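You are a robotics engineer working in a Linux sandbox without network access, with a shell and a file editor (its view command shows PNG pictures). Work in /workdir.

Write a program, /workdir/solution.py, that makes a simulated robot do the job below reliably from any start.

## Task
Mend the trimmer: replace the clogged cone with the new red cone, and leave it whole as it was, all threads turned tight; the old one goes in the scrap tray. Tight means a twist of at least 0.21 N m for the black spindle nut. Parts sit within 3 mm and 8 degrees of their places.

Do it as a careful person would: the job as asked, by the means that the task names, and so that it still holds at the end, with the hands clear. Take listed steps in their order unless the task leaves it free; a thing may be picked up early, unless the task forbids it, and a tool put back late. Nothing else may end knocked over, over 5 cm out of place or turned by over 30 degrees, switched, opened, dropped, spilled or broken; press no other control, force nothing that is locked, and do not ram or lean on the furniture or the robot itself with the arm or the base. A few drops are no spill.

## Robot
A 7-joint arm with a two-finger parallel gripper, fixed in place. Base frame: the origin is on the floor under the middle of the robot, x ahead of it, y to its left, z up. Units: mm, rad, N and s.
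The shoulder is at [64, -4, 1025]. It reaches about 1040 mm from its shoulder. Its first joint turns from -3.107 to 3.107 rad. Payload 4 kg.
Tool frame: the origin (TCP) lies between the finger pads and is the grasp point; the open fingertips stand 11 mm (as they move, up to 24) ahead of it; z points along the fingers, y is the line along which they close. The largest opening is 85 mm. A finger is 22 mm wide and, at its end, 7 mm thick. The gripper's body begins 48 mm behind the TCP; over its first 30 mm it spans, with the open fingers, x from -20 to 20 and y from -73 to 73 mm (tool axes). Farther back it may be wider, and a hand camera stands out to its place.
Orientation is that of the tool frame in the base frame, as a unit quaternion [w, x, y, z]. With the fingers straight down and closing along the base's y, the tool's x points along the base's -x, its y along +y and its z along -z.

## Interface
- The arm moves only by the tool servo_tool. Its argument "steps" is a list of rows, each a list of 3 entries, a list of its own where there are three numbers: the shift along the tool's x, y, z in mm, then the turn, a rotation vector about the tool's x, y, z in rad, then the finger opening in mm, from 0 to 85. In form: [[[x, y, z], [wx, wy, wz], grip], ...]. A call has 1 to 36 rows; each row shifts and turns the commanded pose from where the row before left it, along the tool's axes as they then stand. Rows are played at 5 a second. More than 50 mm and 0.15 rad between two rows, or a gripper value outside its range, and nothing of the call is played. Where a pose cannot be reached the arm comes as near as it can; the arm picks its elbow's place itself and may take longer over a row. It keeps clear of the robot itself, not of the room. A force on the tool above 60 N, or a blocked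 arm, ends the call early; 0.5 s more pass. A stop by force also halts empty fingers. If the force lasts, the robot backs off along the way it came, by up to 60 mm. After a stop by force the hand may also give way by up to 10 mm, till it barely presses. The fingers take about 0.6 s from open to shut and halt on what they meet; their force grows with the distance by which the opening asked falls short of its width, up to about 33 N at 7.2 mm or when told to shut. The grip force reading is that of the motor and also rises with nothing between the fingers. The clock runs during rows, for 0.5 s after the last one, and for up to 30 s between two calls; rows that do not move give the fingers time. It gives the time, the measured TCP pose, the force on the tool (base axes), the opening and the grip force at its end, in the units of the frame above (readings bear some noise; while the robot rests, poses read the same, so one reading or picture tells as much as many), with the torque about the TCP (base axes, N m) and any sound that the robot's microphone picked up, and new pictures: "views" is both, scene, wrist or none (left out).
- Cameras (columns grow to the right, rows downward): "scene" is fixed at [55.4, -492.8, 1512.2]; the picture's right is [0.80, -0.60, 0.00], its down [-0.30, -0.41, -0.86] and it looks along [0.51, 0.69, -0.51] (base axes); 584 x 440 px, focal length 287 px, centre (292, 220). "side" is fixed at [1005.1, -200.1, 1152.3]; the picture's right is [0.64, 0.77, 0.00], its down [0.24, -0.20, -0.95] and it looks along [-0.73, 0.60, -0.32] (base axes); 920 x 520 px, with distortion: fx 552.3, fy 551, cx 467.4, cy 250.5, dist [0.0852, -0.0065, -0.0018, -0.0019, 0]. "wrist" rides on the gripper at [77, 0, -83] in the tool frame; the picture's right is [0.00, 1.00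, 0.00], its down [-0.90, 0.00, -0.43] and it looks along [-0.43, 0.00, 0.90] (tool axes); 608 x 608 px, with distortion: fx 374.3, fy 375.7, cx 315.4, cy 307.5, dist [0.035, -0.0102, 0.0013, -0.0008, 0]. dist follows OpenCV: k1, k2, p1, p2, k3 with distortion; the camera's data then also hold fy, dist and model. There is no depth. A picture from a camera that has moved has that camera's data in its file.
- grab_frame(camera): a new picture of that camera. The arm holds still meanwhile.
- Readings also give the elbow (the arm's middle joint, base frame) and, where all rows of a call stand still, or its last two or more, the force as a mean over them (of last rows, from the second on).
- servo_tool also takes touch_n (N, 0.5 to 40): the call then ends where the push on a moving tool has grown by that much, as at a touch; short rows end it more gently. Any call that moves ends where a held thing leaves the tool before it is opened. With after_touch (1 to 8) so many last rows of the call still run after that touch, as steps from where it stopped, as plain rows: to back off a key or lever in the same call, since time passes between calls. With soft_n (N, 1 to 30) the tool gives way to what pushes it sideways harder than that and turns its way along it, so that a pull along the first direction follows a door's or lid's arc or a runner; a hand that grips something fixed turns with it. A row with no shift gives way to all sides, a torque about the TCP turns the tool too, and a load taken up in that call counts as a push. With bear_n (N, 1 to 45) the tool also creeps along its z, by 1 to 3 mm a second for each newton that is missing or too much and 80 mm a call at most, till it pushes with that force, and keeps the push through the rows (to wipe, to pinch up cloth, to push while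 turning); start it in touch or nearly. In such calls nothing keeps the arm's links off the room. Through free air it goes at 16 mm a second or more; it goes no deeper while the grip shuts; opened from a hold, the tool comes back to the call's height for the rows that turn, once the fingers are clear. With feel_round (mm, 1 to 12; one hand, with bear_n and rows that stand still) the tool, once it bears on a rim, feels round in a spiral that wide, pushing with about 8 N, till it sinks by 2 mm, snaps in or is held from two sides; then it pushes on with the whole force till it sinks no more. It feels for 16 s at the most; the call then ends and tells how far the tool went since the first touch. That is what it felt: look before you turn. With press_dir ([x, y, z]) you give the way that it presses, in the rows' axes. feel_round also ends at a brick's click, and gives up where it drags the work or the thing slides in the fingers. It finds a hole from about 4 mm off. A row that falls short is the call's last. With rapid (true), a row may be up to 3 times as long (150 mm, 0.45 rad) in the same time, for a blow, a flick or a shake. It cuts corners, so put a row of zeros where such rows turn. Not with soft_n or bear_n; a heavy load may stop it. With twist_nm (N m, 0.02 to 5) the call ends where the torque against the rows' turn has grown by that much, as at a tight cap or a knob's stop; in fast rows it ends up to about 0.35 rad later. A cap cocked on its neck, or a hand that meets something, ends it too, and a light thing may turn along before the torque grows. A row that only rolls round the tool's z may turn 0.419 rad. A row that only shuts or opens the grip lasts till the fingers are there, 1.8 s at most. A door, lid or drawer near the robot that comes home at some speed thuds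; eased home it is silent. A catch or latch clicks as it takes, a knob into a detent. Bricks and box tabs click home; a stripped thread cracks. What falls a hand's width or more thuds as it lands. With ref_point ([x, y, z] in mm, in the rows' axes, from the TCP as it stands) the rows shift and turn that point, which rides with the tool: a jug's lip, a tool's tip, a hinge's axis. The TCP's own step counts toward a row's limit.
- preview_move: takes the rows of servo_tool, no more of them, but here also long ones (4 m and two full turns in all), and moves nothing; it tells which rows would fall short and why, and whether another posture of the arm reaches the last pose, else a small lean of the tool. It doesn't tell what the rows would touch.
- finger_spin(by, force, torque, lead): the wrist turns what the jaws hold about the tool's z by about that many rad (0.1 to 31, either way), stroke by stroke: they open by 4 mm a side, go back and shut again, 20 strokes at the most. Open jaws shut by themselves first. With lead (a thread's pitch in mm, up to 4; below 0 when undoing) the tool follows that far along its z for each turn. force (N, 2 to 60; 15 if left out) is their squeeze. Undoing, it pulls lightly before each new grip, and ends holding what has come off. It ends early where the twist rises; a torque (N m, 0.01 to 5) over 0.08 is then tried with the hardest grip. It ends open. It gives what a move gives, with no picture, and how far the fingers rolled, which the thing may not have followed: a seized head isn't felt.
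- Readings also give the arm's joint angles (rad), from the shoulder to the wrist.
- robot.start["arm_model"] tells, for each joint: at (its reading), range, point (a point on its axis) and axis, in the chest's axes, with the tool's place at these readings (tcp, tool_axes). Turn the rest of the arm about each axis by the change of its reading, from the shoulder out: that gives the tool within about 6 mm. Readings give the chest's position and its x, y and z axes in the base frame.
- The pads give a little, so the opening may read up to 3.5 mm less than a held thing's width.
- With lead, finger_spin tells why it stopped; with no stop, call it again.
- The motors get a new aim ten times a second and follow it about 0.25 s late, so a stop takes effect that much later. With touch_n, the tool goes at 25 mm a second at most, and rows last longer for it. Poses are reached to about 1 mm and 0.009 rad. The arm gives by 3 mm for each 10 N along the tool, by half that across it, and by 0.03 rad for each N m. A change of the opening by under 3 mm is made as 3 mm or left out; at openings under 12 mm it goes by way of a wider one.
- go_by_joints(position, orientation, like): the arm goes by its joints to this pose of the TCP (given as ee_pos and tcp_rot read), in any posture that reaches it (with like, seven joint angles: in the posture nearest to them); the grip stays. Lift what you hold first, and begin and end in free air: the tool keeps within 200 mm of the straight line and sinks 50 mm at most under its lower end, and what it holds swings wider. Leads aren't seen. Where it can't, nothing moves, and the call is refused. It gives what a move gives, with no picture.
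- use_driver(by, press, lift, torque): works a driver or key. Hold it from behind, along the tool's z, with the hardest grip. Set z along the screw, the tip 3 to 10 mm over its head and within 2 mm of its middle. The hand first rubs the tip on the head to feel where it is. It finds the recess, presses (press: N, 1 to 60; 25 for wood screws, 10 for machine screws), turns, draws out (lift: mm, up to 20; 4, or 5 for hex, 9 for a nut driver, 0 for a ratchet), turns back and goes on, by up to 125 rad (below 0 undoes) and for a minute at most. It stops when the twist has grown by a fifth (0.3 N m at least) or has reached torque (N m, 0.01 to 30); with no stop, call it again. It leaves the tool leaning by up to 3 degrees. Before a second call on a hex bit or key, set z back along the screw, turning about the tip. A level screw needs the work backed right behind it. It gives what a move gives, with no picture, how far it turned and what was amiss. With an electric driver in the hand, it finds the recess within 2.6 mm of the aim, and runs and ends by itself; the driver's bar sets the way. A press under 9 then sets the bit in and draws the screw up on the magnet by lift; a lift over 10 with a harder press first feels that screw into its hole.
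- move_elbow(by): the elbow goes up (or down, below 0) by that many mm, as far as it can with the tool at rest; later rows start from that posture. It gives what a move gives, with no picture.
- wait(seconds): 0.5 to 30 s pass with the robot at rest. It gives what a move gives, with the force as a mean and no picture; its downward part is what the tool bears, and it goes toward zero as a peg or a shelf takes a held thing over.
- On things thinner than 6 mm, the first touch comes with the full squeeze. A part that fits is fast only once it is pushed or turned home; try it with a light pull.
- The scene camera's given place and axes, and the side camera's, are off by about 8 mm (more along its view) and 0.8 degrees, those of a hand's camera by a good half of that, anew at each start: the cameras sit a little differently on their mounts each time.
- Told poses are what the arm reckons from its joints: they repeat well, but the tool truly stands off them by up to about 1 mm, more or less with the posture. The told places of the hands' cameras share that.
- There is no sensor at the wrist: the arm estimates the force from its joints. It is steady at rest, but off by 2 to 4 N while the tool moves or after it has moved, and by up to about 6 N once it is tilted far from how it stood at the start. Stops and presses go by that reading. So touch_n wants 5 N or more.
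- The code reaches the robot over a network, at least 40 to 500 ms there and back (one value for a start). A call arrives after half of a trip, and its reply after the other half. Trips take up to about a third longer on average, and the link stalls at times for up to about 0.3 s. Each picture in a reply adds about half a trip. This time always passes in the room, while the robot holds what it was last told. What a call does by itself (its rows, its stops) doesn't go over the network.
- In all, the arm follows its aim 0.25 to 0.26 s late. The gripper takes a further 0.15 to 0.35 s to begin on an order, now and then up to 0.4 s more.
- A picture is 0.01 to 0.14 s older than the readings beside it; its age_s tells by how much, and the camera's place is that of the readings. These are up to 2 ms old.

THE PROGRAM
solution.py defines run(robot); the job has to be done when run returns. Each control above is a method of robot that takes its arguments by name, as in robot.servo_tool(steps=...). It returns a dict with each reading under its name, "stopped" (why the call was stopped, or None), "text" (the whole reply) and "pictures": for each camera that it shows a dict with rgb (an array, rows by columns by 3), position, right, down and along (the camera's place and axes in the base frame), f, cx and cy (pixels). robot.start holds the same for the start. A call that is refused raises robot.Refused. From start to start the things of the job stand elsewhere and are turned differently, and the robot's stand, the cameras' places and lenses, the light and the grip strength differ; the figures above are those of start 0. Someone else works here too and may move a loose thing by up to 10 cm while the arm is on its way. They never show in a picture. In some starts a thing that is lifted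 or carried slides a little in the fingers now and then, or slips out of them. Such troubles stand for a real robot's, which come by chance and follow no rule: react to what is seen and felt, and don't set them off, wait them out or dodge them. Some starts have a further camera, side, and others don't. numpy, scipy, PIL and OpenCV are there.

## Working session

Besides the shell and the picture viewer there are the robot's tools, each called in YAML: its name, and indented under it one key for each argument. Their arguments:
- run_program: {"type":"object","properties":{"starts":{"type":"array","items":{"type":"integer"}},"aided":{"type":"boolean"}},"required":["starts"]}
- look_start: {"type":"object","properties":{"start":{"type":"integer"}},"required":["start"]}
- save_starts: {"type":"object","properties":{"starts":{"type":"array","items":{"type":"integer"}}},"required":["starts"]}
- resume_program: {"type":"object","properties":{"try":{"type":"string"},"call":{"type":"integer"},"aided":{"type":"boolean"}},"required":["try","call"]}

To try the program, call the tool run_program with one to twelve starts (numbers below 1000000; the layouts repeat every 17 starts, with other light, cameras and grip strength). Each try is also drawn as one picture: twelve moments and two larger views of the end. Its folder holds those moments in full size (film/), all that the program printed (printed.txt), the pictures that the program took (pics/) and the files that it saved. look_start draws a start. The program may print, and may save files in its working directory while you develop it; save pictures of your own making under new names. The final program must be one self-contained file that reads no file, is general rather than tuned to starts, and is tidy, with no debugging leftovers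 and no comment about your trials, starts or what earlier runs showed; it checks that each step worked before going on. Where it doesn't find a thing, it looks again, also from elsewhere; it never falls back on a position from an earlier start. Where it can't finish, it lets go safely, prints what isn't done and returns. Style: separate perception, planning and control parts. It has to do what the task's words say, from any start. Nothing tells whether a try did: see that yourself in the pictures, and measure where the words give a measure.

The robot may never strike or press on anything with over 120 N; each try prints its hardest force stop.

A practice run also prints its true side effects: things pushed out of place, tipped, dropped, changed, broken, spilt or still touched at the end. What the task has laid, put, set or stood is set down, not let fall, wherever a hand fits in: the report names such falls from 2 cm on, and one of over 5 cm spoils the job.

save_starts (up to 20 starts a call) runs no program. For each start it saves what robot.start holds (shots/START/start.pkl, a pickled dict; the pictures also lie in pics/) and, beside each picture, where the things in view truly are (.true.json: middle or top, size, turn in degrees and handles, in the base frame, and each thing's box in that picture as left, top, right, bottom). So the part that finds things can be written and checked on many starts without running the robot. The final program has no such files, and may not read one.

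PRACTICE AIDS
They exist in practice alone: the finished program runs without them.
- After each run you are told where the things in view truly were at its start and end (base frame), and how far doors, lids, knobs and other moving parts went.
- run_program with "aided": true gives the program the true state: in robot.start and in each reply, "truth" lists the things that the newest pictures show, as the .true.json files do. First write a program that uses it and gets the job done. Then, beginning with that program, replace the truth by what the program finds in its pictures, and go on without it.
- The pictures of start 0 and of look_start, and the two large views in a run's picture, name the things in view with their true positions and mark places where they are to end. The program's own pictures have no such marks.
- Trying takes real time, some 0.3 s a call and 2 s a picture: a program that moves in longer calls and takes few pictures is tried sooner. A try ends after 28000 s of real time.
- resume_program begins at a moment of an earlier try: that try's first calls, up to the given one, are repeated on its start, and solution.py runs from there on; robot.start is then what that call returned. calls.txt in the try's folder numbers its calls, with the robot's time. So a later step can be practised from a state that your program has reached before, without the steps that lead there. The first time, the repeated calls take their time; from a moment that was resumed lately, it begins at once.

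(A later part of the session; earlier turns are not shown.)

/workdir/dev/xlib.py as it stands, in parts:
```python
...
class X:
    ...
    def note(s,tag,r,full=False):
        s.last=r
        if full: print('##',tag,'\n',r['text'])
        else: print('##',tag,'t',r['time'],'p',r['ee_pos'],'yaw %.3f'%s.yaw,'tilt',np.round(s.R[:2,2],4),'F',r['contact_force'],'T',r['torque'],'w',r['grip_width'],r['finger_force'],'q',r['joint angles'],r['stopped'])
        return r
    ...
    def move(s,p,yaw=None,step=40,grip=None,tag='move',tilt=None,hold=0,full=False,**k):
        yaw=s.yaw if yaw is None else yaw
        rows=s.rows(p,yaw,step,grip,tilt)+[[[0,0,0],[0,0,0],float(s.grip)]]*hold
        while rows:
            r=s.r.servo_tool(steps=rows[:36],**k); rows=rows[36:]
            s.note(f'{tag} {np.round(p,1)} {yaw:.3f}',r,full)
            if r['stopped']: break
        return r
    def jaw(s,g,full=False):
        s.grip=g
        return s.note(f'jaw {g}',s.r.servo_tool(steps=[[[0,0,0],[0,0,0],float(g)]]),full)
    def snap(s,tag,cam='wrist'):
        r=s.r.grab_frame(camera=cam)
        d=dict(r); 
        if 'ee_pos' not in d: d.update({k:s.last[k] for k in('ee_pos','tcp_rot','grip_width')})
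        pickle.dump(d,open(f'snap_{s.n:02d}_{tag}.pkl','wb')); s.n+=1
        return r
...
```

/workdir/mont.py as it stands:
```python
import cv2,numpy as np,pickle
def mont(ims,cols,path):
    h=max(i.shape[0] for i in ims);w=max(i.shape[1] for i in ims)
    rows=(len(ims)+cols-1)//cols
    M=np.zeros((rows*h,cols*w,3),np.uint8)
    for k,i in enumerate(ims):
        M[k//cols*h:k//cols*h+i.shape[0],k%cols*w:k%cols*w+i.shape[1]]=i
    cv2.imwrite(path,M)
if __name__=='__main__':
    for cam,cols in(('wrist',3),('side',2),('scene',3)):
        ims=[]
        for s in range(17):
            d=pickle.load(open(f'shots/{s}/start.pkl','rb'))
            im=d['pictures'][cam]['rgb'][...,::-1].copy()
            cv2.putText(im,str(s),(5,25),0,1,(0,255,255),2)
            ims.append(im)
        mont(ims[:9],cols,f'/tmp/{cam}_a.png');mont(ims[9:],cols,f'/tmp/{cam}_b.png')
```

View /workdir/runs/002_start3/film.png

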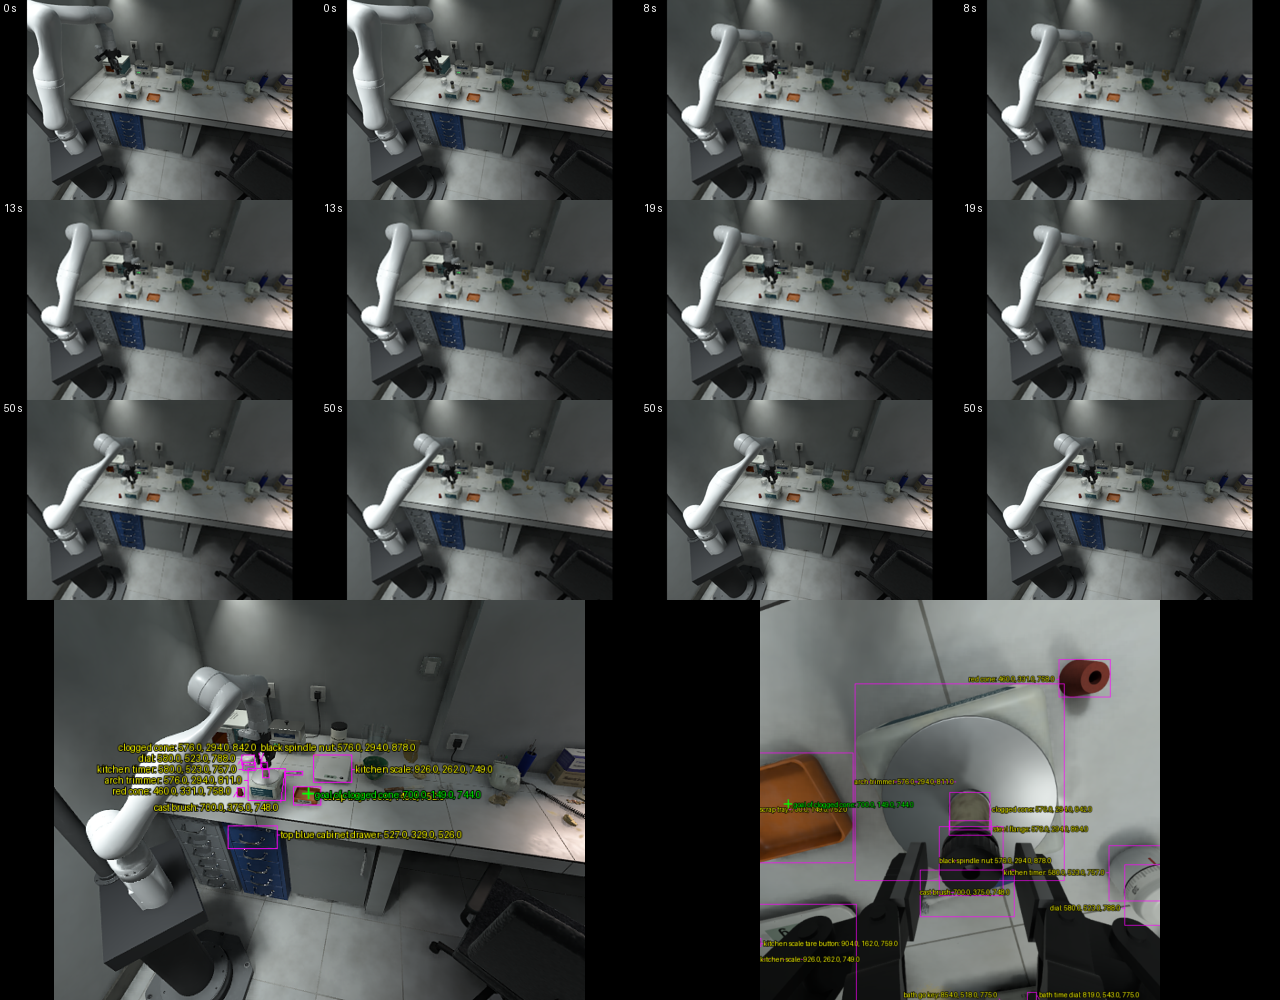

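```bash
cd /workdir; python3 -c "
import cv2
from mont import mont
ims=[cv2.imread(f'runs/002_start3/pics/{n:03d}_wrist.png') for n in (2,5,9,13,18,20)]
mont(ims,3,'/tmp/a.png')
"; cat runs/002_start3/pics/020_wrist.json
```

```text
{"position": [644.2, 331.2, 979.3], "right": [0.4886, -0.8725, 0.0034], "down": [-0.7885, -0.4398, 0.43], "along": [-0.3737, -0.2128, -0.9028], "f": 374.3, "cx": 315.4, "cy": 307.5, "fy": 375.7, "dist": [0.035, -0.0102, 0.0013, -0.0008, 0], "model": "radial", "age_s": 0.052}
```

View /tmp/a.png

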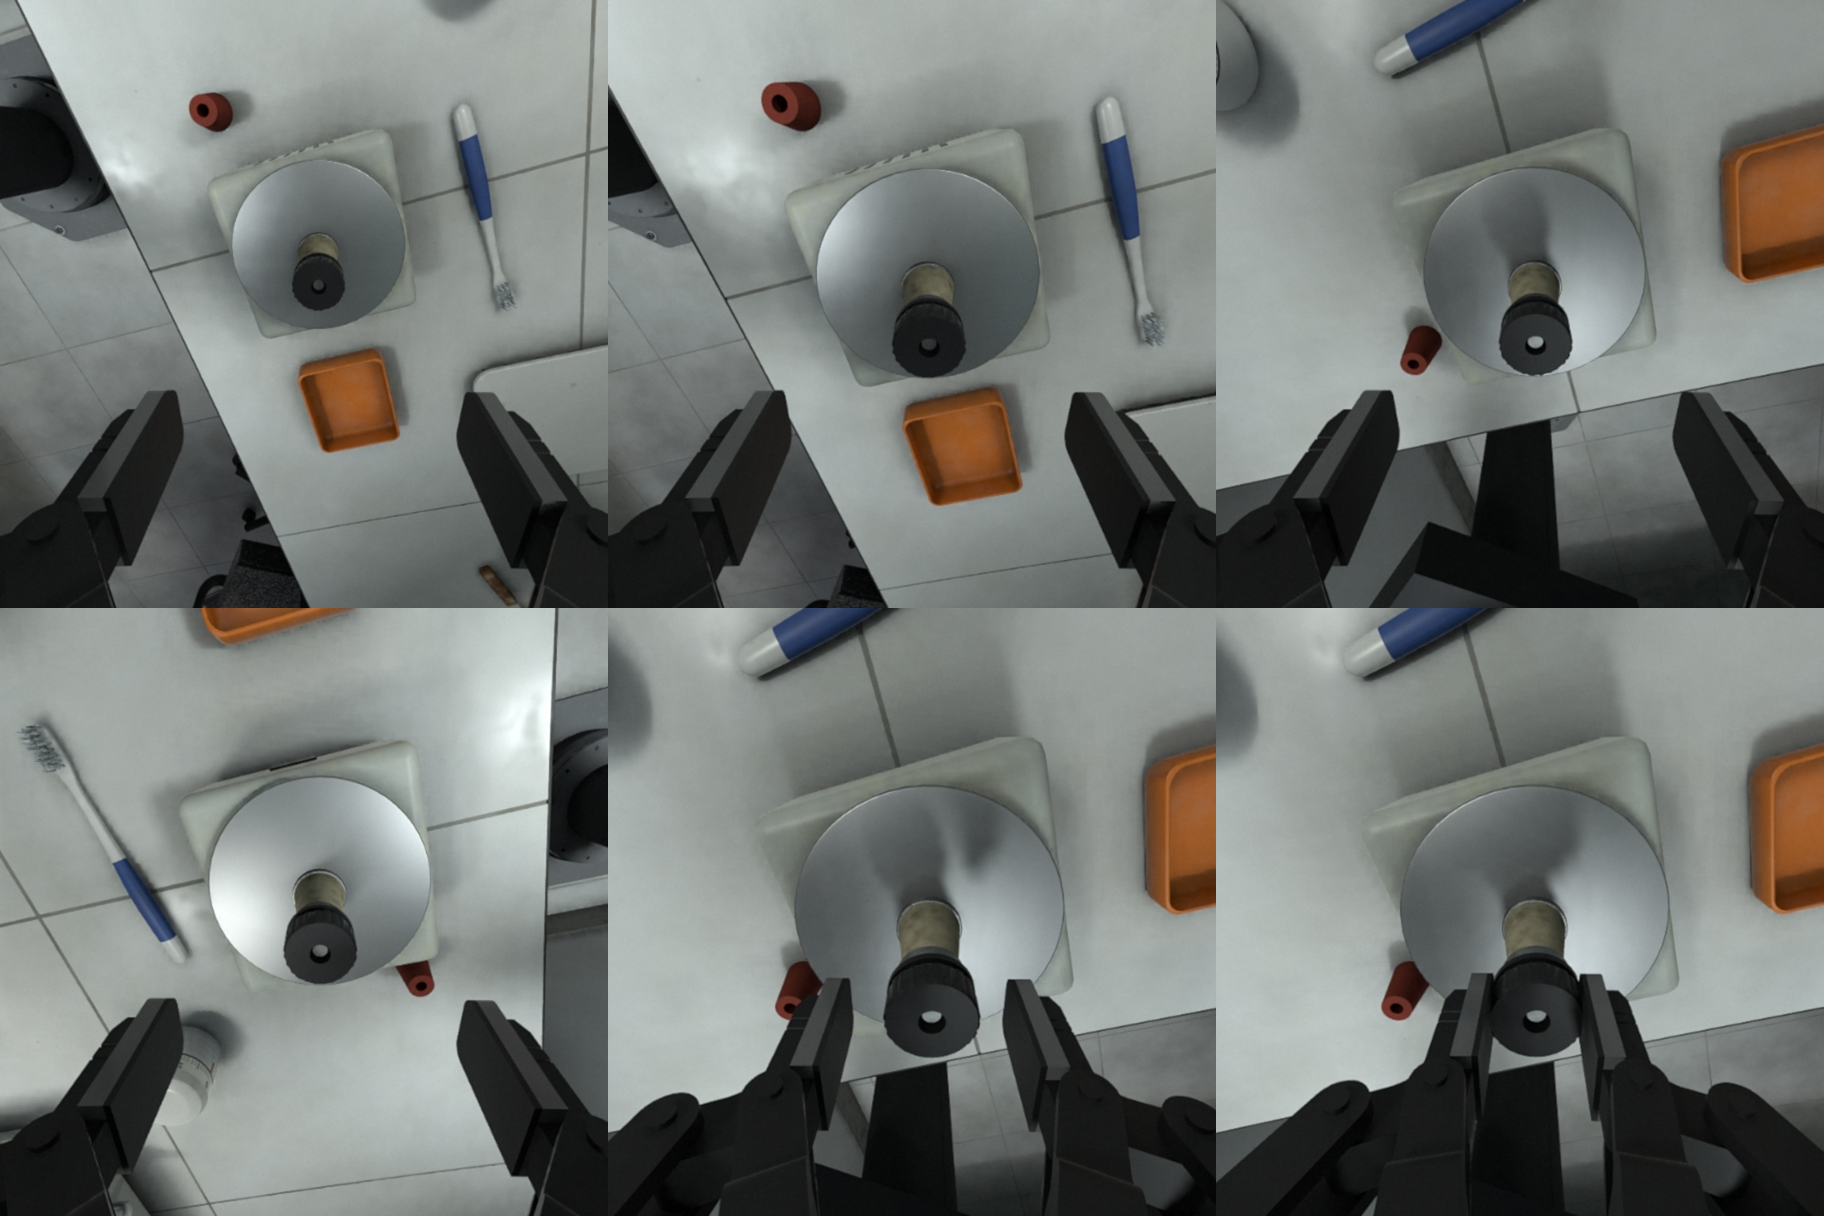

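```bash
cd /workdir; cat > dev/e2.py <<'E'
def tr(r):
    for t in r['truth']:
        if t['name'] in('black spindle nut','steel flange','clogged cone','red cone'): print('    ',t['name'],t['centre'],t['yaw'],t['tilt'])
def run(robot):
    x=X(robot)
    for i in range(4):
        r=robot.finger_spin(by=-25,force=30,lead=-1.25); x.note('spin',r,True); 
        tr(x.snap('e','side')); x.snap('e')
        if r['grip_width']<32: break
E
cat dev/xlib.py dev/e2.py > solution.py
```

```text
(no output)
```

resume_program:
  try: "002_start3"
  call: 19
  aided: true

```text
start 3: the program ran to its end; ended at 246 s after 9 calls; force stops 0; side effects: at nut is still touched; picture: runs/003_start3/film.png
truly, at the start (base frame, mm): red cone middle [460.0, 331.0, 758.0], turned -10.0 degrees; steel flange middle [576.0, 294.0, 864.0], turned -45.0 degrees; black spindle nut middle [576.0, 294.0, 877.0], turned -45.0 degrees; clogged cone middle [576.0, 294.0, 842.0], turned -45.0 degrees; scrap tray top [700.0, 149.0, 744.0], turned -45.0 degrees; arch trimmer middle [576.0, 294.0, 811.0], turned -45.0 degrees; scrap tray middle [700.0, 149.0, 752.0], turned -45.0 degrees
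truly, at the end (base frame, mm): red cone middle [460.0, 331.0, 758.0], turned -10.0 degrees; steel flange middle [576.0, 294.0, 864.0], turned -45.0 degrees; black spindle nut middle [576.0, 293.0, 889.0], turned 134.0 degrees; clogged cone middle [576.0, 294.0, 842.0], turned -45.0 degrees; scrap tray top [700.0, 149.0, 744.0], turned -45.0 degrees; arch trimmer middle [576.0, 294.0, 811.0], turned -45.0 degrees; cast brush middle [700.0, 375.0, 748.0], turned -37.0 degrees; scrap tray middle [700.0, 149.0, 752.0], turned -45.0 degrees; dial middle [580.0, 523.0, 788.0], turned to 0.0 degrees (shut 0.0, open 355.0); kitchen timer middle [580.0, 523.0, 757.0], turned -45.0 degrees; bath time dial middle [819.0, 543.0, 775.0], turned to 0.0 degrees (shut 0.0, open 270.0); bath go key middle [854.0, 518.0, 775.0], slid to -0.0 (shut 0.0, open 2.0); kitchen scale tare button middle [904.0, 162.0, 759.0], slid to -0.0 (shut 0.0, open 2.0); kitchen scale middle [926.0, 262.0, 749.0], turned -45.0 degrees; top blue cabinet drawer middle [527.0, 329.0, 526.0], slid to 0.0 (shut 0.0, open 315.0); curing time dial middle [609.0, 681.0, 825.0], turned to 0.0 degrees (shut 0.0, open 270.0)
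truly, parts that move: dial turns from 0 (shut) to 355 (open) degrees: 0 at the start, 0 to 0 on the way, 0 at the end; bath time dial turns from 0 (shut) to 270 (open) degrees: 0 at the start, 0 to 0 on the way, 0 at the end; bath go key slides from 0 (shut) to 2 (open) mm: -0 at the start, -0 to -0 on the way, -0 at the end; curing time dial turns from 0 (shut) to 270 (open) degrees: 0 at the start, 0 to 0 on the way, 0 at the end; kitchen scale tare button slides from 0 (shut) to 2 (open) mm: -0 at the start, -0 to -0 on the way, -0 at the end; top blue cabinet drawer slides from 0 (shut) to 315 (open) mm: 0 at the start, 0 to 0 on the way, 0 at the end
## spin 
 time: 120.6
ee_pos: [576.4, 293.6, 900.4]
tcp_rot: [-0.002, -0.252, 0.968, -0.004]
contact_force: [0.2, 0.6, 0.6]
mean force: [0.17, 0.73, 0.7]
torque: [0.15, 0.1, -0.14]
grip_width: 43.9
finger_force: 0.1
joint angles: [0.19, 0.92, -0.766, 1.11, 0.611, 1.332, 2.765]
elbow: [386.8, 55.9, 1282.9]
chest position: [0.1, 0.2, 1024.9]
chest axes: [[1.0, 0.0, 0.0], [0.0, 1.0, 0.0], [0.0, 0.0, 1.0]]
fingers rolled: -12.566
strokes: 5
     red cone [460.0, 331.0, 758.0] -10.0 0
     steel flange [576.0, 294.0, 864.0] -45.0 0
     black spindle nut [576.0, 294.0, 881.0] -46.0 0
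     clogged cone [576.0, 294.0, 842.0] -45.0 0
## spin 
 time: 192.2
ee_pos: [576.0, 293.2, 902.7]
tcp_rot: [0.001, -0.255, 0.967, 0.0]
contact_force: [0.5, -0.5, 0.3]
mean force: [0.45, -0.45, 0.36]
torque: [0.16, 0.24, -0.18]
grip_width: 43.9
finger_force: 0.0
joint angles: [0.183, 0.913, -0.77, 1.117, 0.604, 1.323, 2.773]
elbow: [385.9, 53.1, 1285.2]
chest position: [0.1, 0.2, 1024.9]
chest axes: [[1.0, 0.0, 0.0], [0.0, 1.0, 0.0], [0.0, 0.0, 1.0]]
fingers rolled: -12.566
strokes: 5
     red cone [460.0, 331.0, 758.0] -10.0 0
     steel flange [576.0, 294.0, 864.0] -45.0 0
     black spindle nut [576.0, 294.0, 883.0] -46.0 0
     clogged cone [576.0, 294.0, 842.0] -45.0 0
## spin 
 time: 245.7
ee_pos: [575.8, 292.7, 909.3]
tcp_rot: [0.003, -0.256, 0.967, 0.001]
contact_force: [1.0, 1.1, -0.8]
torque: [-0.02, 0.28, -0.34]
grip_width: 28.8
finger_force: 44.5
joint angles: [0.182, 0.902, -0.771, 1.117, 0.602, 1.328, 2.777]
elbow: [383.2, 52.0, 1289.0]
chest position: [0.1, 0.2, 1024.9]
chest axes: [[1.0, 0.0, 0.0], [0.0, 1.0, 0.0], [0.0, 0.0, 1.0]]
fingers rolled: -9.425
strokes: 4
stopped: it has come off its thread and is still held
     red cone [460.0, 331.0, 758.0] -10.0 0
     steel flange [576.0, 294.0, 864.0] -45.0 0
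     black spindle nut [576.0, 293.0, 890.0] 134.0 0
     clogged cone [576.0, 294.0, 842.0] -45.0 0
```

```bash
cd /workdir; tail -3 runs/003_start3/calls.txt; cat > dev/e3.py <<'E'
def tr(r):
    for t in r['truth']:
        if t['name'] in('black spindle nut','steel flange','clogged cone','red cone'): print('    ',t['name'],t['centre'],t['yaw'],t['tilt'])
def run(robot):
    x=X(robot); x.grip=0
    x.note('w',robot.wait(seconds=0.5))
    N=np.array([576.,293.6]); ex=np.array([.707,-.707]); ey=np.array([.707,.707])
    y0=np.pi/4-np.pi/2-0.3
    x.snap('nutoff')
    x.move([*N,940],step=10); x.snap('nutup')
    A=N-200*ex; B=N-200*ex+80*ey
    x.move([*A,940],y0); x.snap('nutcarry')
    x.move([*A,780],y0); x.snap('nutlow')
    x.move([*A,760],y0,step=2,touch_n=6,full=True); tr(x.snap('nutdown'))
    x.jaw(50); x.move([*A,830],y0,grip=50); x.jaw(85); tr(x.snap('nutpark'))
    x.move([*A,940],y0); x.move([*N,940],y0); x.snap('flange')
    x.move([*N,885],y0,grip=45,step=15); x.snap('flange2'); x.jaw(0); x.snap('flange3')
    x.move([*N,940],y0,step=5); tr(x.snap('flangeup'))
    x.move([*B,940],y0); x.snap('flangecarry')
    x.move([*B,780],y0); x.snap('flangelow')
    x.move([*B,760],y0,step=2,touch_n=6,full=True); tr(x.snap('flangedown'))
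    x.jaw(50); x.move([*B,830],y0,grip=50); x.jaw(85); tr(x.snap('flangepark'))
    x.move([*B,940],y0); x.snap('parks'); x.move([*N,940],y0); x.snap('cone')
    x.move([*N,860],y0,grip=50,step=15); x.snap('cone2'); x.jaw(0); x.snap('cone3')
    x.move([*N,890],y0,step=3,full=True); tr(x.snap('coneup'))
    x.move([*N,940],y0,step=5); tr(x.snap('coneup'))
    T=np.array([700,149.])
    x.move([*T,940],y0); x.snap('tray')
    x.move([*T,795],y0); x.snap('traylow')
    x.move([*T,770],y0,step=2,touch_n=6,full=True); tr(x.snap('traydown'))
    x.jaw(45); x.move([*T,860],y0); x.jaw(85); tr(x.snap('traydone'))
    x.move([*T,940],y0); x.move([*N,940],y0); x.snap('spindle'); x.snap('spindle','side')
    x.move([*N,905],y0); x.snap('spindle')
    x.move([*N,940],y0)
E
cat dev/xlib.py dev/e3.py > solution.py
```

```text
26 245.7 s finger_spin
27 245.8 s grab_frame
28 246.2 s grab_frame
```

resume_program:
  try: "003_start3"
  call: 26
  aided: true

```text
start 3: the program ran to its end; ended at 318 s after 62 calls; force stops 0; side effects: none; picture: runs/004_start3/film.png
truly, at the start (base frame, mm): red cone middle [460.0, 331.0, 758.0], turned -10.0 degrees; steel flange middle [576.0, 294.0, 864.0], turned -45.0 degrees; black spindle nut middle [576.0, 294.0, 877.0], turned -45.0 degrees; clogged cone middle [576.0, 294.0, 842.0], turned -45.0 degrees; scrap tray top [700.0, 149.0, 744.0], turned -45.0 degrees; arch trimmer middle [576.0, 294.0, 811.0], turned -45.0 degrees; scrap tray middle [700.0, 149.0, 752.0], turned -45.0 degrees
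truly, at the end (base frame, mm): red cone middle [460.0, 331.0, 758.0], turned -10.0 degrees; steel flange middle [491.0, 491.0, 744.0], turned -46.0 degrees; black spindle nut middle [435.0, 435.0, 748.0], turned 43.0 degrees; clogged cone middle [702.0, 149.0, 762.0], turned -45.0 degrees; scrap tray top [700.0, 149.0, 744.0], turned -45.0 degrees; arch trimmer middle [576.0, 294.0, 811.0], turned -45.0 degrees; cast brush middle [700.0, 375.0, 748.0], turned -37.0 degrees; scrap tray middle [700.0, 149.0, 752.0], turned -45.0 degrees; dial middle [580.0, 523.0, 788.0], turned to 0.0 degrees (shut 0.0, open 355.0); kitchen timer middle [580.0, 523.0, 757.0], turned -45.0 degrees; bath time dial middle [819.0, 543.0, 775.0], turned to 0.0 degrees (shut 0.0, open 270.0); bath go key middle [854.0, 518.0, 775.0], slid to -0.0 (shut 0.0, open 2.0); kitchen scale tare button middle [904.0, 162.0, 759.0], slid to -0.0 (shut 0.0, open 2.0); kitchen scale middle [926.0, 262.0, 749.0], turned -45.0 degrees; curing time dial middle [609.0, 681.0, 825.0], turned to 0.0 degrees (shut 0.0, open 270.0); top blue cabinet drawer middle [527.0, 329.0, 526.0], slid to 0.0 (shut 0.0, open 315.0)
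truly, parts that move: dial turns from 0 (shut) to 355 (open) degrees: 0 at the start, 0 to 0 on the way, 0 at the end; bath time dial turns from 0 (shut) to 270 (open) degrees: 0 at the start, 0 to 0 on the way, 0 at the end; top blue cabinet drawer slides from 0 (shut) to 315 (open) mm: 0 at the start, 0 to 0 on the way, 0 at the end; bath go key slides from 0 (shut) to 2 (open) mm: -0 at the start, -0 to -0 on the way, -0 at the end; kitchen scale tare button slides from 0 (shut) to 2 (open) mm: -0 at the start, -0 to -0 on the way, -0 at the end; curing time dial turns from 0 (shut) to 270 (open) degrees: 0 at the start, 0 to 0 on the way, 0 at the end; start key slides from 0 (shut) to 2 (open) mm: -0 at the start, -0 to -0 on the way, -0 at the end; curing box door turns from 0 (shut) to 115 (open) degrees: 0 at the start, 0 to 0 on the way, 0 at the end
7, -0.18, -0.14] w 24.0 44.0 q [0.098, 1.1, -0.361, 0.892, 0.346, 1.201, 1.658] None
## move [700. 149. 770.] -1.085 
 time: 305.9
ee_pos: [701.4, 149.4, 779.9]
tcp_rot: [-0.001, 0.513, 0.859, 0.004]
contact_force: [-0.2, -0.2, -0.4]
torque: [-0.01, 0.31, -0.02]
grip_width: 24.0
finger_force: 43.6
joint angles: [0.091, 1.117, -0.363, 0.909, 0.349, 1.162, 1.667]
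elbow: [435.9, 29.0, 1211.1]
joints allow a turn about the tool's z of: [5.236, -1.571]
chest position: [0.1, 0.2, 1024.9]
chest axes: [[1.0, 0.0, 0.0], [0.0, 1.0, 0.0], [0.0, 0.0, 1.0]]
stopped in row 13: the force on the tool changed by as much as was asked; the commanded pose now lies on the row's line, as far along as the tool got
     red cone [460.0, 331.0, 758.0] -10.0 0
     steel flange [491.0, 491.0, 744.0] -46.0 0
     black spindle nut [435.0, 435.0, 748.0] 43.0 0
     clogged cone [702.0, 149.0, 762.0] -45.0 0
## jaw 45 t 308.2 p [700.7, 148.6, 778.7] yaw -1.077 tilt [0.0024 0.0079] F [-0.5, 0.0, 0.2] T [0.06, 0.19, -0.02] w 44.9 0.0 q [0.089, 1.117, -0.363, 0.913, 0.349, 1.159, 1.665] None
## move [700. 149. 860.] -1.085 t 309.5 p [699.3, 150.5, 861.1] yaw -1.084 tilt [ 0.0051 -0.0031] F [0.5, 0.0, -0.1] T [0.13, 0.24, -0.21] w 44.9 0.0 q [0.103, 1.025, -0.372, 0.838, 0.332, 1.321, 1.672] None
## jaw 85 t 310.8 p [699.9, 150.1, 860.6] yaw -1.094 tilt [ 0.0041 -0.0048] F [0.3, 0.2, 0.8] T [0.18, 0.33, -0.21] w 84.7 0.1 q [0.103, 1.028, -0.37, 0.833, 0.33, 1.323, 1.665] None
     red cone [460.0, 331.0, 758.0] -10.0 0
     steel flange [491.0, 491.0, 744.0] -46.0 0
     black spindle nut [435.0, 435.0, 748.0] 43.0 0
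     clogged cone [702.0, 149.0, 762.0] -45.0 0
## move [700. 149. 940.] -1.085 t 312.2 p [699.8, 148.8, 939.8] yaw -1.077 tilt [-0.0007  0.0027] F [0.3, 0.5, -0.9] T [0.1, 0.28, -0.09] w 84.7 0.0 q [0.117, 0.983, -0.382, 0.667, 0.312, 1.531, 1.716] None
## move [576.  293.6 940. ] -1.085 t 314.7 p [577.7, 293.1, 940.6] yaw -1.085 tilt [-0.0048 -0.0041] F [0.5, 1.5, -0.2] T [-0.19, 0.19, -0.12] w 84.7 0.2 q [0.339, 0.805, -0.396, 1.044, 0.29, 1.349, 1.368] None
## move [576.  293.6 905. ] -1.085 t 317.0 p [575.4, 295.0, 904.5] yaw -1.091 tilt [0.0004 0.0045] F [1.3, -0.2, -0.6] T [0.09, 0.2, -0.17] w 84.7 0.0 q [0.335, 0.826, -0.391, 1.122, 0.297, 1.246, 1.344] None
## move [576.  293.6 940. ] -1.085 t 318.2 p [575.7, 293.2, 939.3] yaw -1.084 tilt [ 0.0041 -0.0048] F [-0.5, -0.2, -0.3] T [0.12, 0.07, -0.08] w 84.7 0.1 q [0.339, 0.794, -0.396, 1.065, 0.293, 1.332, 1.363] None
```

```bash
cd /workdir; cat runs/004_start3/printed.txt | grep -v "^     \(red\|steel\|black\|clog\)\|^chest\|^elbow\|^joint" | cut -c1-190 | head -75; cat > show.py <<'E'
import sys,glob,pickle,cv2,numpy as np,os
from mont import mont
# show.py run cols scale crop idx...
run,cols,scale,crop=sys.argv[1],int(sys.argv[2]),float(sys.argv[3]),sys.argv[4]
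ims=[]
for i in sys.argv[5:]:
    f=glob.glob(f'runs/{run}*/snap_{int(i):02d}_*.pkl')[0]
    d=pickle.load(open(f,'rb'))
    im=list(d['pictures'].values())[0]['rgb'][...,::-1]
    if crop!='-':
        a=[int(v) for v in crop.split(',')]; im=im[a[1]:a[3],a[0]:a[2]]
    im=cv2.resize(im,None,fx=scale,fy=scale,interpolation=cv2.INTER_CUBIC)
    cv2.putText(im,os.path.basename(f)[5:-4],(5,20),0,0.6,(0,255,255),2); ims.append(im)
mont(ims,cols,'/tmp/a.png')
E
ls runs/004_start3/*.pkl | xargs -n1 basename | tr '\n' ' '; python3 show.py 004 4 0.75 - 1 2 4 5 6 8 10 13 14 15 16 18 20 23 24 25
```

```text
## w t 246.8 p [575.6, 292.8, 909.0] yaw 0.518 tilt [0.0053 0.0035] F [1.0, 0.9, -0.7] T [0.0, 0.29, -0.33] w 28.8 43.8 q [0.182, 0.902, -0.771, 1.117, 0.602, 1.328, 2.777] None
## move [576.  293.6 940. ] 0.518 t 248.7 p [576.0, 293.7, 940.7] yaw 0.520 tilt [ 0.0035 -0.0053] F [1.2, -2.1, 0.8] T [0.43, 0.36, -0.28] w 28.8 44.0 q [0.195, 0.88, -0.778, 1.049, 0.585, 
## move [434.6 435.  940. ] -1.085 t 252.2 p [434.9, 435.6, 940.8] yaw -1.084 tilt [-0.0069  0.0041] F [-0.1, -1.0, -0.8] T [0.28, 0.1, 0.02] w 28.8 44.1 q [0.648, 0.754, -0.424, 1.148, 0.28
## move [434.6 435.  780. ] -1.085 t 254.3 p [434.7, 434.8, 779.7] yaw -1.091 tilt [0.0038 0.0024] F [1.1, 0.4, 0.6] T [0.15, 0.27, -0.02] w 28.8 43.4 q [0.668, 0.935, -0.363, 1.344, 0.367, 
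## move [434.6 435.  760. ] -1.085 
 time: 257.2
ee_pos: [435.3, 434.6, 767.5]
tcp_rot: [0.0, 0.515, 0.857, 0.001]
contact_force: [1.7, -0.1, 1.0]
torque: [0.05, 0.47, 0.0]
grip_width: 28.8
finger_force: 43.7
stopped in row 9: the force on the tool changed by as much as was asked; the commanded pose now lies on the row's line, as far along as the tool got
## jaw 50 t 258.8 p [435.2, 434.6, 767.5] yaw -1.082 tilt [0.001  0.0017] F [1.6, 0.0, 0.5] T [0.02, 0.47, 0.0] w 49.9 0.0 q [0.668, 0.956, -0.36, 1.347, 0.375, 0.904, 0.939] None
## move [434.6 435.  830. ] -1.085 t 259.9 p [434.8, 435.3, 830.1] yaw -1.091 tilt [-0.0027 -0.0007] F [-0.1, -0.3, -1.8] T [0.15, 0.05, -0.03] w 49.9 0.0 q [0.658, 0.869, -0.387, 1.3, 0.342
## jaw 85 t 261.2 p [434.9, 435.5, 830.1] yaw -1.091 tilt [-0.001  -0.0017] F [-0.1, -0.2, -1.4] T [0.18, 0.06, -0.09] w 84.7 0.1 q [0.66, 0.871, -0.387, 1.3, 0.342, 1.038, 0.955] None
## move [434.6 435.  940. ] -1.085 t 263.0 p [434.0, 434.8, 939.9] yaw -1.082 tilt [-0.0003 -0.0045] F [-0.6, 0.0, 0.3] T [0.06, -0.03, -0.03] w 84.7 0.1 q [0.654, 0.754, -0.424, 1.15, 0.298
## move [576.  293.6 940. ] -1.085 t 264.9 p [577.1, 293.4, 939.5] yaw -1.085 tilt [-0.0024  0.0038] F [-1.6, -0.8, 0.2] T [0.18, 0.03, -0.02] w 85.2 0.0 q [0.325, 0.805, -0.422, 1.054, 0.30
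## move [576.  293.6 885. ] -1.085 t 266.6 p [575.9, 294.0, 885.6] yaw -1.087 tilt [0. 0.] F [0.5, -0.7, 0.4] T [0.35, 0.38, -0.08] w 45.1 0.1 q [0.325, 0.848, -0.408, 1.148, 0.323, 1.208, 1
## jaw 0 t 268.3 p [575.8, 293.8, 885.3] yaw -1.087 tilt [-0.0017  0.001 ] F [0.0, -0.6, 0.1] T [0.26, 0.19, -0.17] w 24.5 43.8 q [0.323, 0.848, -0.408, 1.148, 0.323, 1.206, 1.333] None
## move [576.  293.6 940. ] -1.085 t 271.5 p [575.3, 293.3, 940.0] yaw -1.087 tilt [ 0.0068 -0.0041] F [-0.4, -0.4, -0.3] T [0.09, 0.03, -0.2] w 24.5 43.9 q [0.332, 0.796, -0.417, 1.066, 0.3
## move [491.2 491.6 940. ] -1.085 t 273.7 p [490.9, 492.2, 939.9] yaw -1.084 tilt [-0.0045  0.0003] F [-0.8, -1.3, -0.4] T [0.31, -0.11, -0.08] w 24.5 43.9 q [0.735, 0.976, -0.387, 0.681, 0
## move [491.2 491.6 780. ] -1.085 t 275.5 p [491.8, 492.3, 781.2] yaw -1.082 tilt [-0.0024  0.0038] F [-0.8, -0.2, 0.3] T [0.09, -0.01, -0.21] w 24.5 43.8 q [0.712, 1.108, -0.36, 0.927, 0.3
## move [491.2 491.6 760. ] -1.085 
 time: 278.9
ee_pos: [490.9, 491.8, 765.1]
tcp_rot: [0.002, 0.519, 0.855, 0.0]
contact_force: [0.0, -1.2, 1.3]
torque: [0.2, 0.22, -0.11]
grip_width: 24.5
finger_force: 44.1
stopped in row 11: the force on the tool changed by as much as was asked; the commanded pose now lies on the row's line, as far along as the tool got
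## jaw 50 t 280.7 p [490.9, 491.9, 765.1] yaw -1.091 tilt [ 0.0034 -0.0021] F [0.1, -0.9, 0.9] T [0.2, 0.22, -0.12] w 50.4 0.1 q [0.719, 1.126, -0.349, 0.939, 0.354, 1.127, 1.019] None
## move [491.2 491.6 830. ] -1.085 t 281.8 p [491.3, 491.1, 829.9] yaw -1.082 tilt [-0.0041  0.0048] F [1.1, -0.9, -1.5] T [0.24, 0.23, -0.18] w 50.4 0.0 q [0.712, 1.051, -0.37, 0.89, 0.333,
## jaw 85 t 283.1 p [490.8, 490.6, 830.2] yaw -1.082 tilt [-0.0041  0.0048] F [1.0, -0.2, -0.4] T [0.04, 0.26, -0.15] w 85.2 0.0 q [0.71, 1.047, -0.37, 0.894, 0.332, 1.248, 1.047] None
## move [491.2 491.6 940. ] -1.085 t 284.7 p [490.6, 492.2, 939.6] yaw -1.082 tilt [0.0055 0.0014] F [0.0, 1.2, -1.0] T [-0.09, 0.18, 0.02] w 85.2 0.1 q [0.738, 0.965, -0.377, 0.703, 0.312, 
## move [576.  293.6 940. ] -1.085 t 286.9 p [575.6, 292.9, 941.2] yaw -1.087 tilt [-0.0004 -0.0045] F [0.4, -1.3, 0.2] T [0.28, 0.34, 0.03] w 85.2 0.1 q [0.335, 0.798, -0.405, 1.056, 0.297,
## move [576.  293.6 860. ] -1.085 t 289.2 p [575.3, 293.9, 859.3] yaw -1.087 tilt [-0.0051  0.0031] F [-1.1, -1.2, 0.8] T [0.31, -0.04, -0.05] w 50.4 0.2 q [0.328, 0.874, -0.389, 1.182, 0.3
## jaw 0 t 291.6 p [575.6, 294.1, 859.7] yaw -1.087 tilt [-0.0051  0.0031] F [-1.2, -1.1, 0.8] T [0.26, 0.01, -0.03] w 24.0 44.1 q [0.328, 0.873, -0.389, 1.182, 0.319, 1.147, 1.332] None
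## move [576.  293.6 890. ] -1.085 
 time: 294.8
ee_pos: [575.8, 293.8, 890.4]
tcp_rot: [0.002, 0.517, 0.856, 0.001]
contact_force: [-0.6, -0.2, -1.8]
torque: [0.08, 0.08, -0.21]
grip_width: 24.0
finger_force: 43.6
## move [576.  293.6 940. ] -1.085 t 297.8 p [576.0, 294.1, 941.2] yaw -1.087 tilt [ 0.0045 -0.0004] F [-0.5, -1.0, 0.0] T [0.18, 0.06, -0.18] w 24.0 43.6 q [0.335, 0.794, -0.407, 1.061, 0.2
## move [700. 149. 940.] -1.085 t 299.8 p [699.9, 148.7, 938.9] yaw -1.087 tilt [-0.0048 -0.0041] F [0.3, -0.4, -0.4] T [0.1, 0.16, -0.22] w 24.0 43.3 q [0.12, 0.988, -0.382, 0.656, 0.319, 1
## move [700. 149. 795.] -1.085 t 302.3 p [700.2, 150.0, 796.1] yaw -1.087 tilt [-0.001  -0.0017] F [-1.7, -0.2, -0.9] T [0.07, -0.18, -0.14] w 24.0 44.0 q [0.098, 1.1, -0.361, 0.892, 0.346,
## move [700. 149. 770.] -1.085 
 time: 305.9
ee_pos: [701.4, 149.4, 779.9]
tcp_rot: [-0.001, 0.513, 0.859, 0.004]
contact_force: [-0.2, -0.2, -0.4]
torque: [-0.01, 0.31, -0.02]
grip_width: 24.0
finger_force: 43.6
stopped in row 13: the force on the tool changed by as much as was asked; the commanded pose now lies on the row's line, as far along as the tool got
## jaw 45 t 308.2 p [700.7, 148.6, 778.7] yaw -1.077 tilt [0.0024 0.0079] F [-0.5, 0.0, 0.2] T [0.06, 0.19, -0.02] w 44.9 0.0 q [0.089, 1.117, -0.363, 0.913, 0.349, 1.159, 1.665] None
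## move [700. 149. 860.] -1.085 t 309.5 p [699.3, 150.5, 861.1] yaw -1.084 tilt [ 0.0051 -0.0031] F [0.5, 0.0, -0.1] T [0.13, 0.24, -0.21] w 44.9 0.0 q [0.103, 1.025, -0.372, 0.838, 0.332, 1
## jaw 85 t 310.8 p [699.9, 150.1, 860.6] yaw -1.094 tilt [ 0.0041 -0.0048] F [0.3, 0.2, 0.8] T [0.18, 0.33, -0.21] w 84.7 0.1 q [0.103, 1.028, -0.37, 0.833, 0.33, 1.323, 1.665] None
## move [700. 149. 940.] -1.085 t 312.2 p [699.8, 148.8, 939.8] yaw -1.077 tilt [-0.0007  0.0027] F [0.3, 0.5, -0.9] T [0.1, 0.28, -0.09] w 84.7 0.0 q [0.117, 0.983, -0.382, 0.667, 0.312, 1.
## move [576.  293.6 940. ] -1.085 t 314.7 p [577.7, 293.1, 940.6] yaw -1.085 tilt [-0.0048 -0.0041] F [0.5, 1.5, -0.2] T [-0.19, 0.19, -0.12] w 84.7 0.2 q [0.339, 0.805, -0.396, 1.044, 0.29
## move [576.  293.6 905. ] -1.085 t 317.0 p [575.4, 295.0, 904.5] yaw -1.091 tilt [0.0004 0.0045] F [1.3, -0.2, -0.6] T [0.09, 0.2, -0.17] w 84.7 0.0 q [0.335, 0.826, -0.391, 1.122, 0.297, 
## move [576.  293.6 940. ] -1.085 t 318.2 p [575.7, 293.2, 939.3] yaw -1.084 tilt [ 0.0041 -0.0048] F [-0.5, -0.2, -0.3] T [0.12, 0.07, -0.08] w 84.7 0.1 q [0.339, 0.794, -0.396, 1.065, 0.2
snap_00_nutoff.pkl snap_01_nutup.pkl snap_02_nutcarry.pkl snap_03_nutlow.pkl snap_04_nutdown.pkl snap_05_nutpark.pkl snap_06_flange.pkl snap_07_flange2.pkl snap_08_flange3.pkl snap_09_flangeup.pkl snap_10_flangecarry.pkl snap_11_flangelow.pkl snap_12_flangedown.pkl snap_13_flangepark.pkl snap_14_parks.pkl snap_15_cone.pkl snap_16_cone2.pkl snap_17_cone3.pkl snap_18_coneup.pkl snap_19_coneup.pkl snap_20_tray.pkl snap_21_traylow.pkl snap_22_traydown.pkl snap_23_traydone.pkl snap_24_spindle.pkl snap_25_spindle.pkl snap_26_spindle.pkl 
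```

View /tmp/a.png

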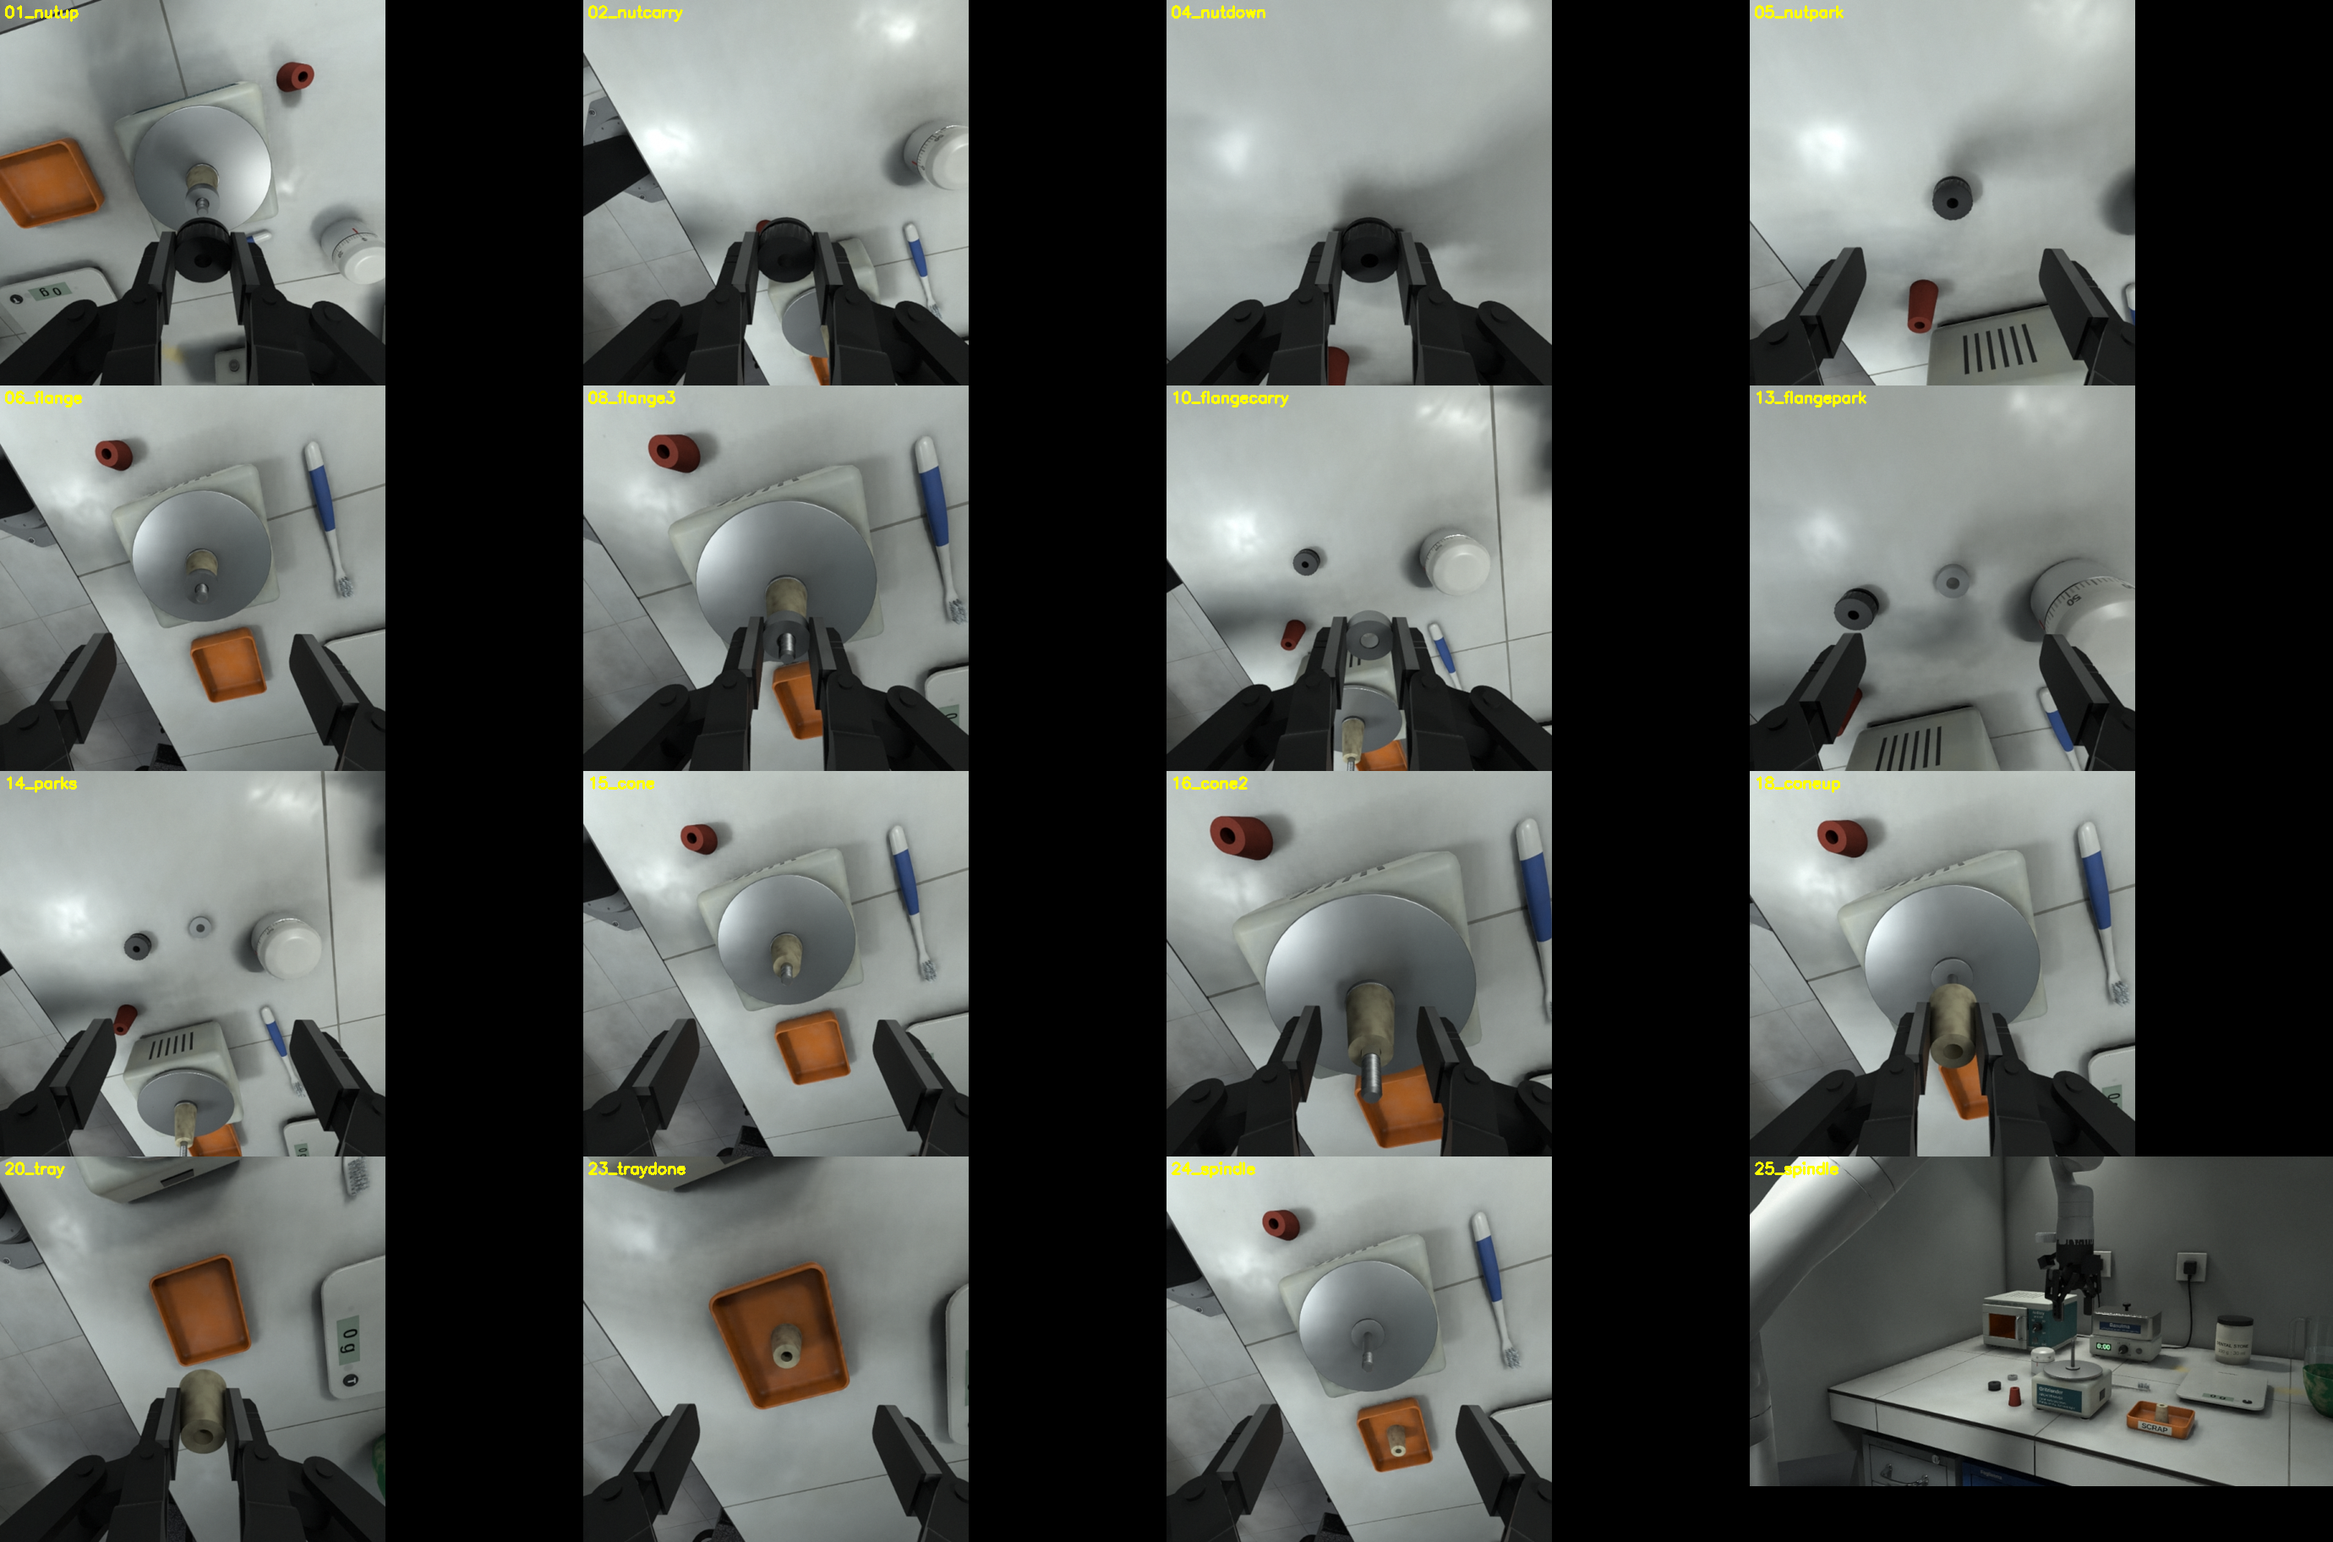

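```bash
cd /workdir; tail -1 runs/004_start3/calls.txt; cat > dev/e4.py <<'E'
def tr(r):
    for t in r['truth']:
        if t['name'] in('black spindle nut','steel flange','red cone'): print('    ',t['name'],t['centre'],t['yaw'],t['tilt'],end=';')
    print()
def run(robot):
    x=X(robot); x.grip=85
    x.note('w',robot.wait(seconds=0.5))
    N=np.array([576.,293.8]); ex=np.array([.707,-.707]); ey=np.array([.707,.707])
    y0=np.pi/4-np.pi/2-0.3
    A=np.array([435.2,434.6]); B=np.array([490.9,491.5]); C=np.array([460.,331])
    D=N-280*ex
    x.move([*D,940],y0)
    for g in (25,45):
        x.move([*D,775],y0,grip=g); x.move([*D,755],y0,step=1,touch_n=6); x.move([*D,775],y0)
    x.move([*D,940],y0,grip=85)
    y1=-np.pi/4
    x.move([*C,940],y1); x.snap('red'); x.move([*C,830],y1); x.snap('red')
    x.move([*C,776],y1,grip=50,step=15); x.snap('red2'); x.jaw(0); x.snap('red3')
    x.move([*C,940],y1); x.move([*N,940],y1); x.snap('redover')
    x.move([*N,922],y1); x.snap('redover')
    x.move([*N,855],y1,step=3,touch_n=8,full=True); tr(x.snap('redin'))
    x.jaw(50); x.move([*N,940],y1); tr(x.snap('reddone'))
    x.move([*B,940],y0);x.move([*B,830],y0); x.snap('fl'); x.move([*B,765],y0,grip=45,step=15); x.snap('fl2'); x.jaw(0); x.snap('fl3')
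    x.move([*B,940],y0); x.move([*N,940],y1); x.move([*N,911],y1); x.snap('flover')
    x.move([*N,880],y1,step=2,touch_n=8,full=True); tr(x.snap('flin'))
    x.jaw(50); x.move([*N,940],y1); tr(x.snap('fldone'))
    x.move([*A,940],y0);x.move([*A,830],y0); x.snap('nut'); x.move([*A,766],y0,grip=50,step=15); x.snap('nut2'); x.jaw(0); x.snap('nut3')
    x.move([*A,940],y0); x.move([*N,940],y1-1.2); x.move([*N,912],y1-1.2); x.snap('nutover')
    x.move([*N,890],y1-1.2,step=1,touch_n=8,full=True); tr(x.snap('nutin'))
    for i in range(6):
        r=robot.finger_spin(by=12.5,force=30,lead=1.25,torque=0.3); x.note('spin',r,True); 
        tr(x.snap('e'))
        if r['stopped']: break
E
cat dev/xlib.py dev/e4.py > solution.py
```

```text
88 318.2 s servo_tool
```

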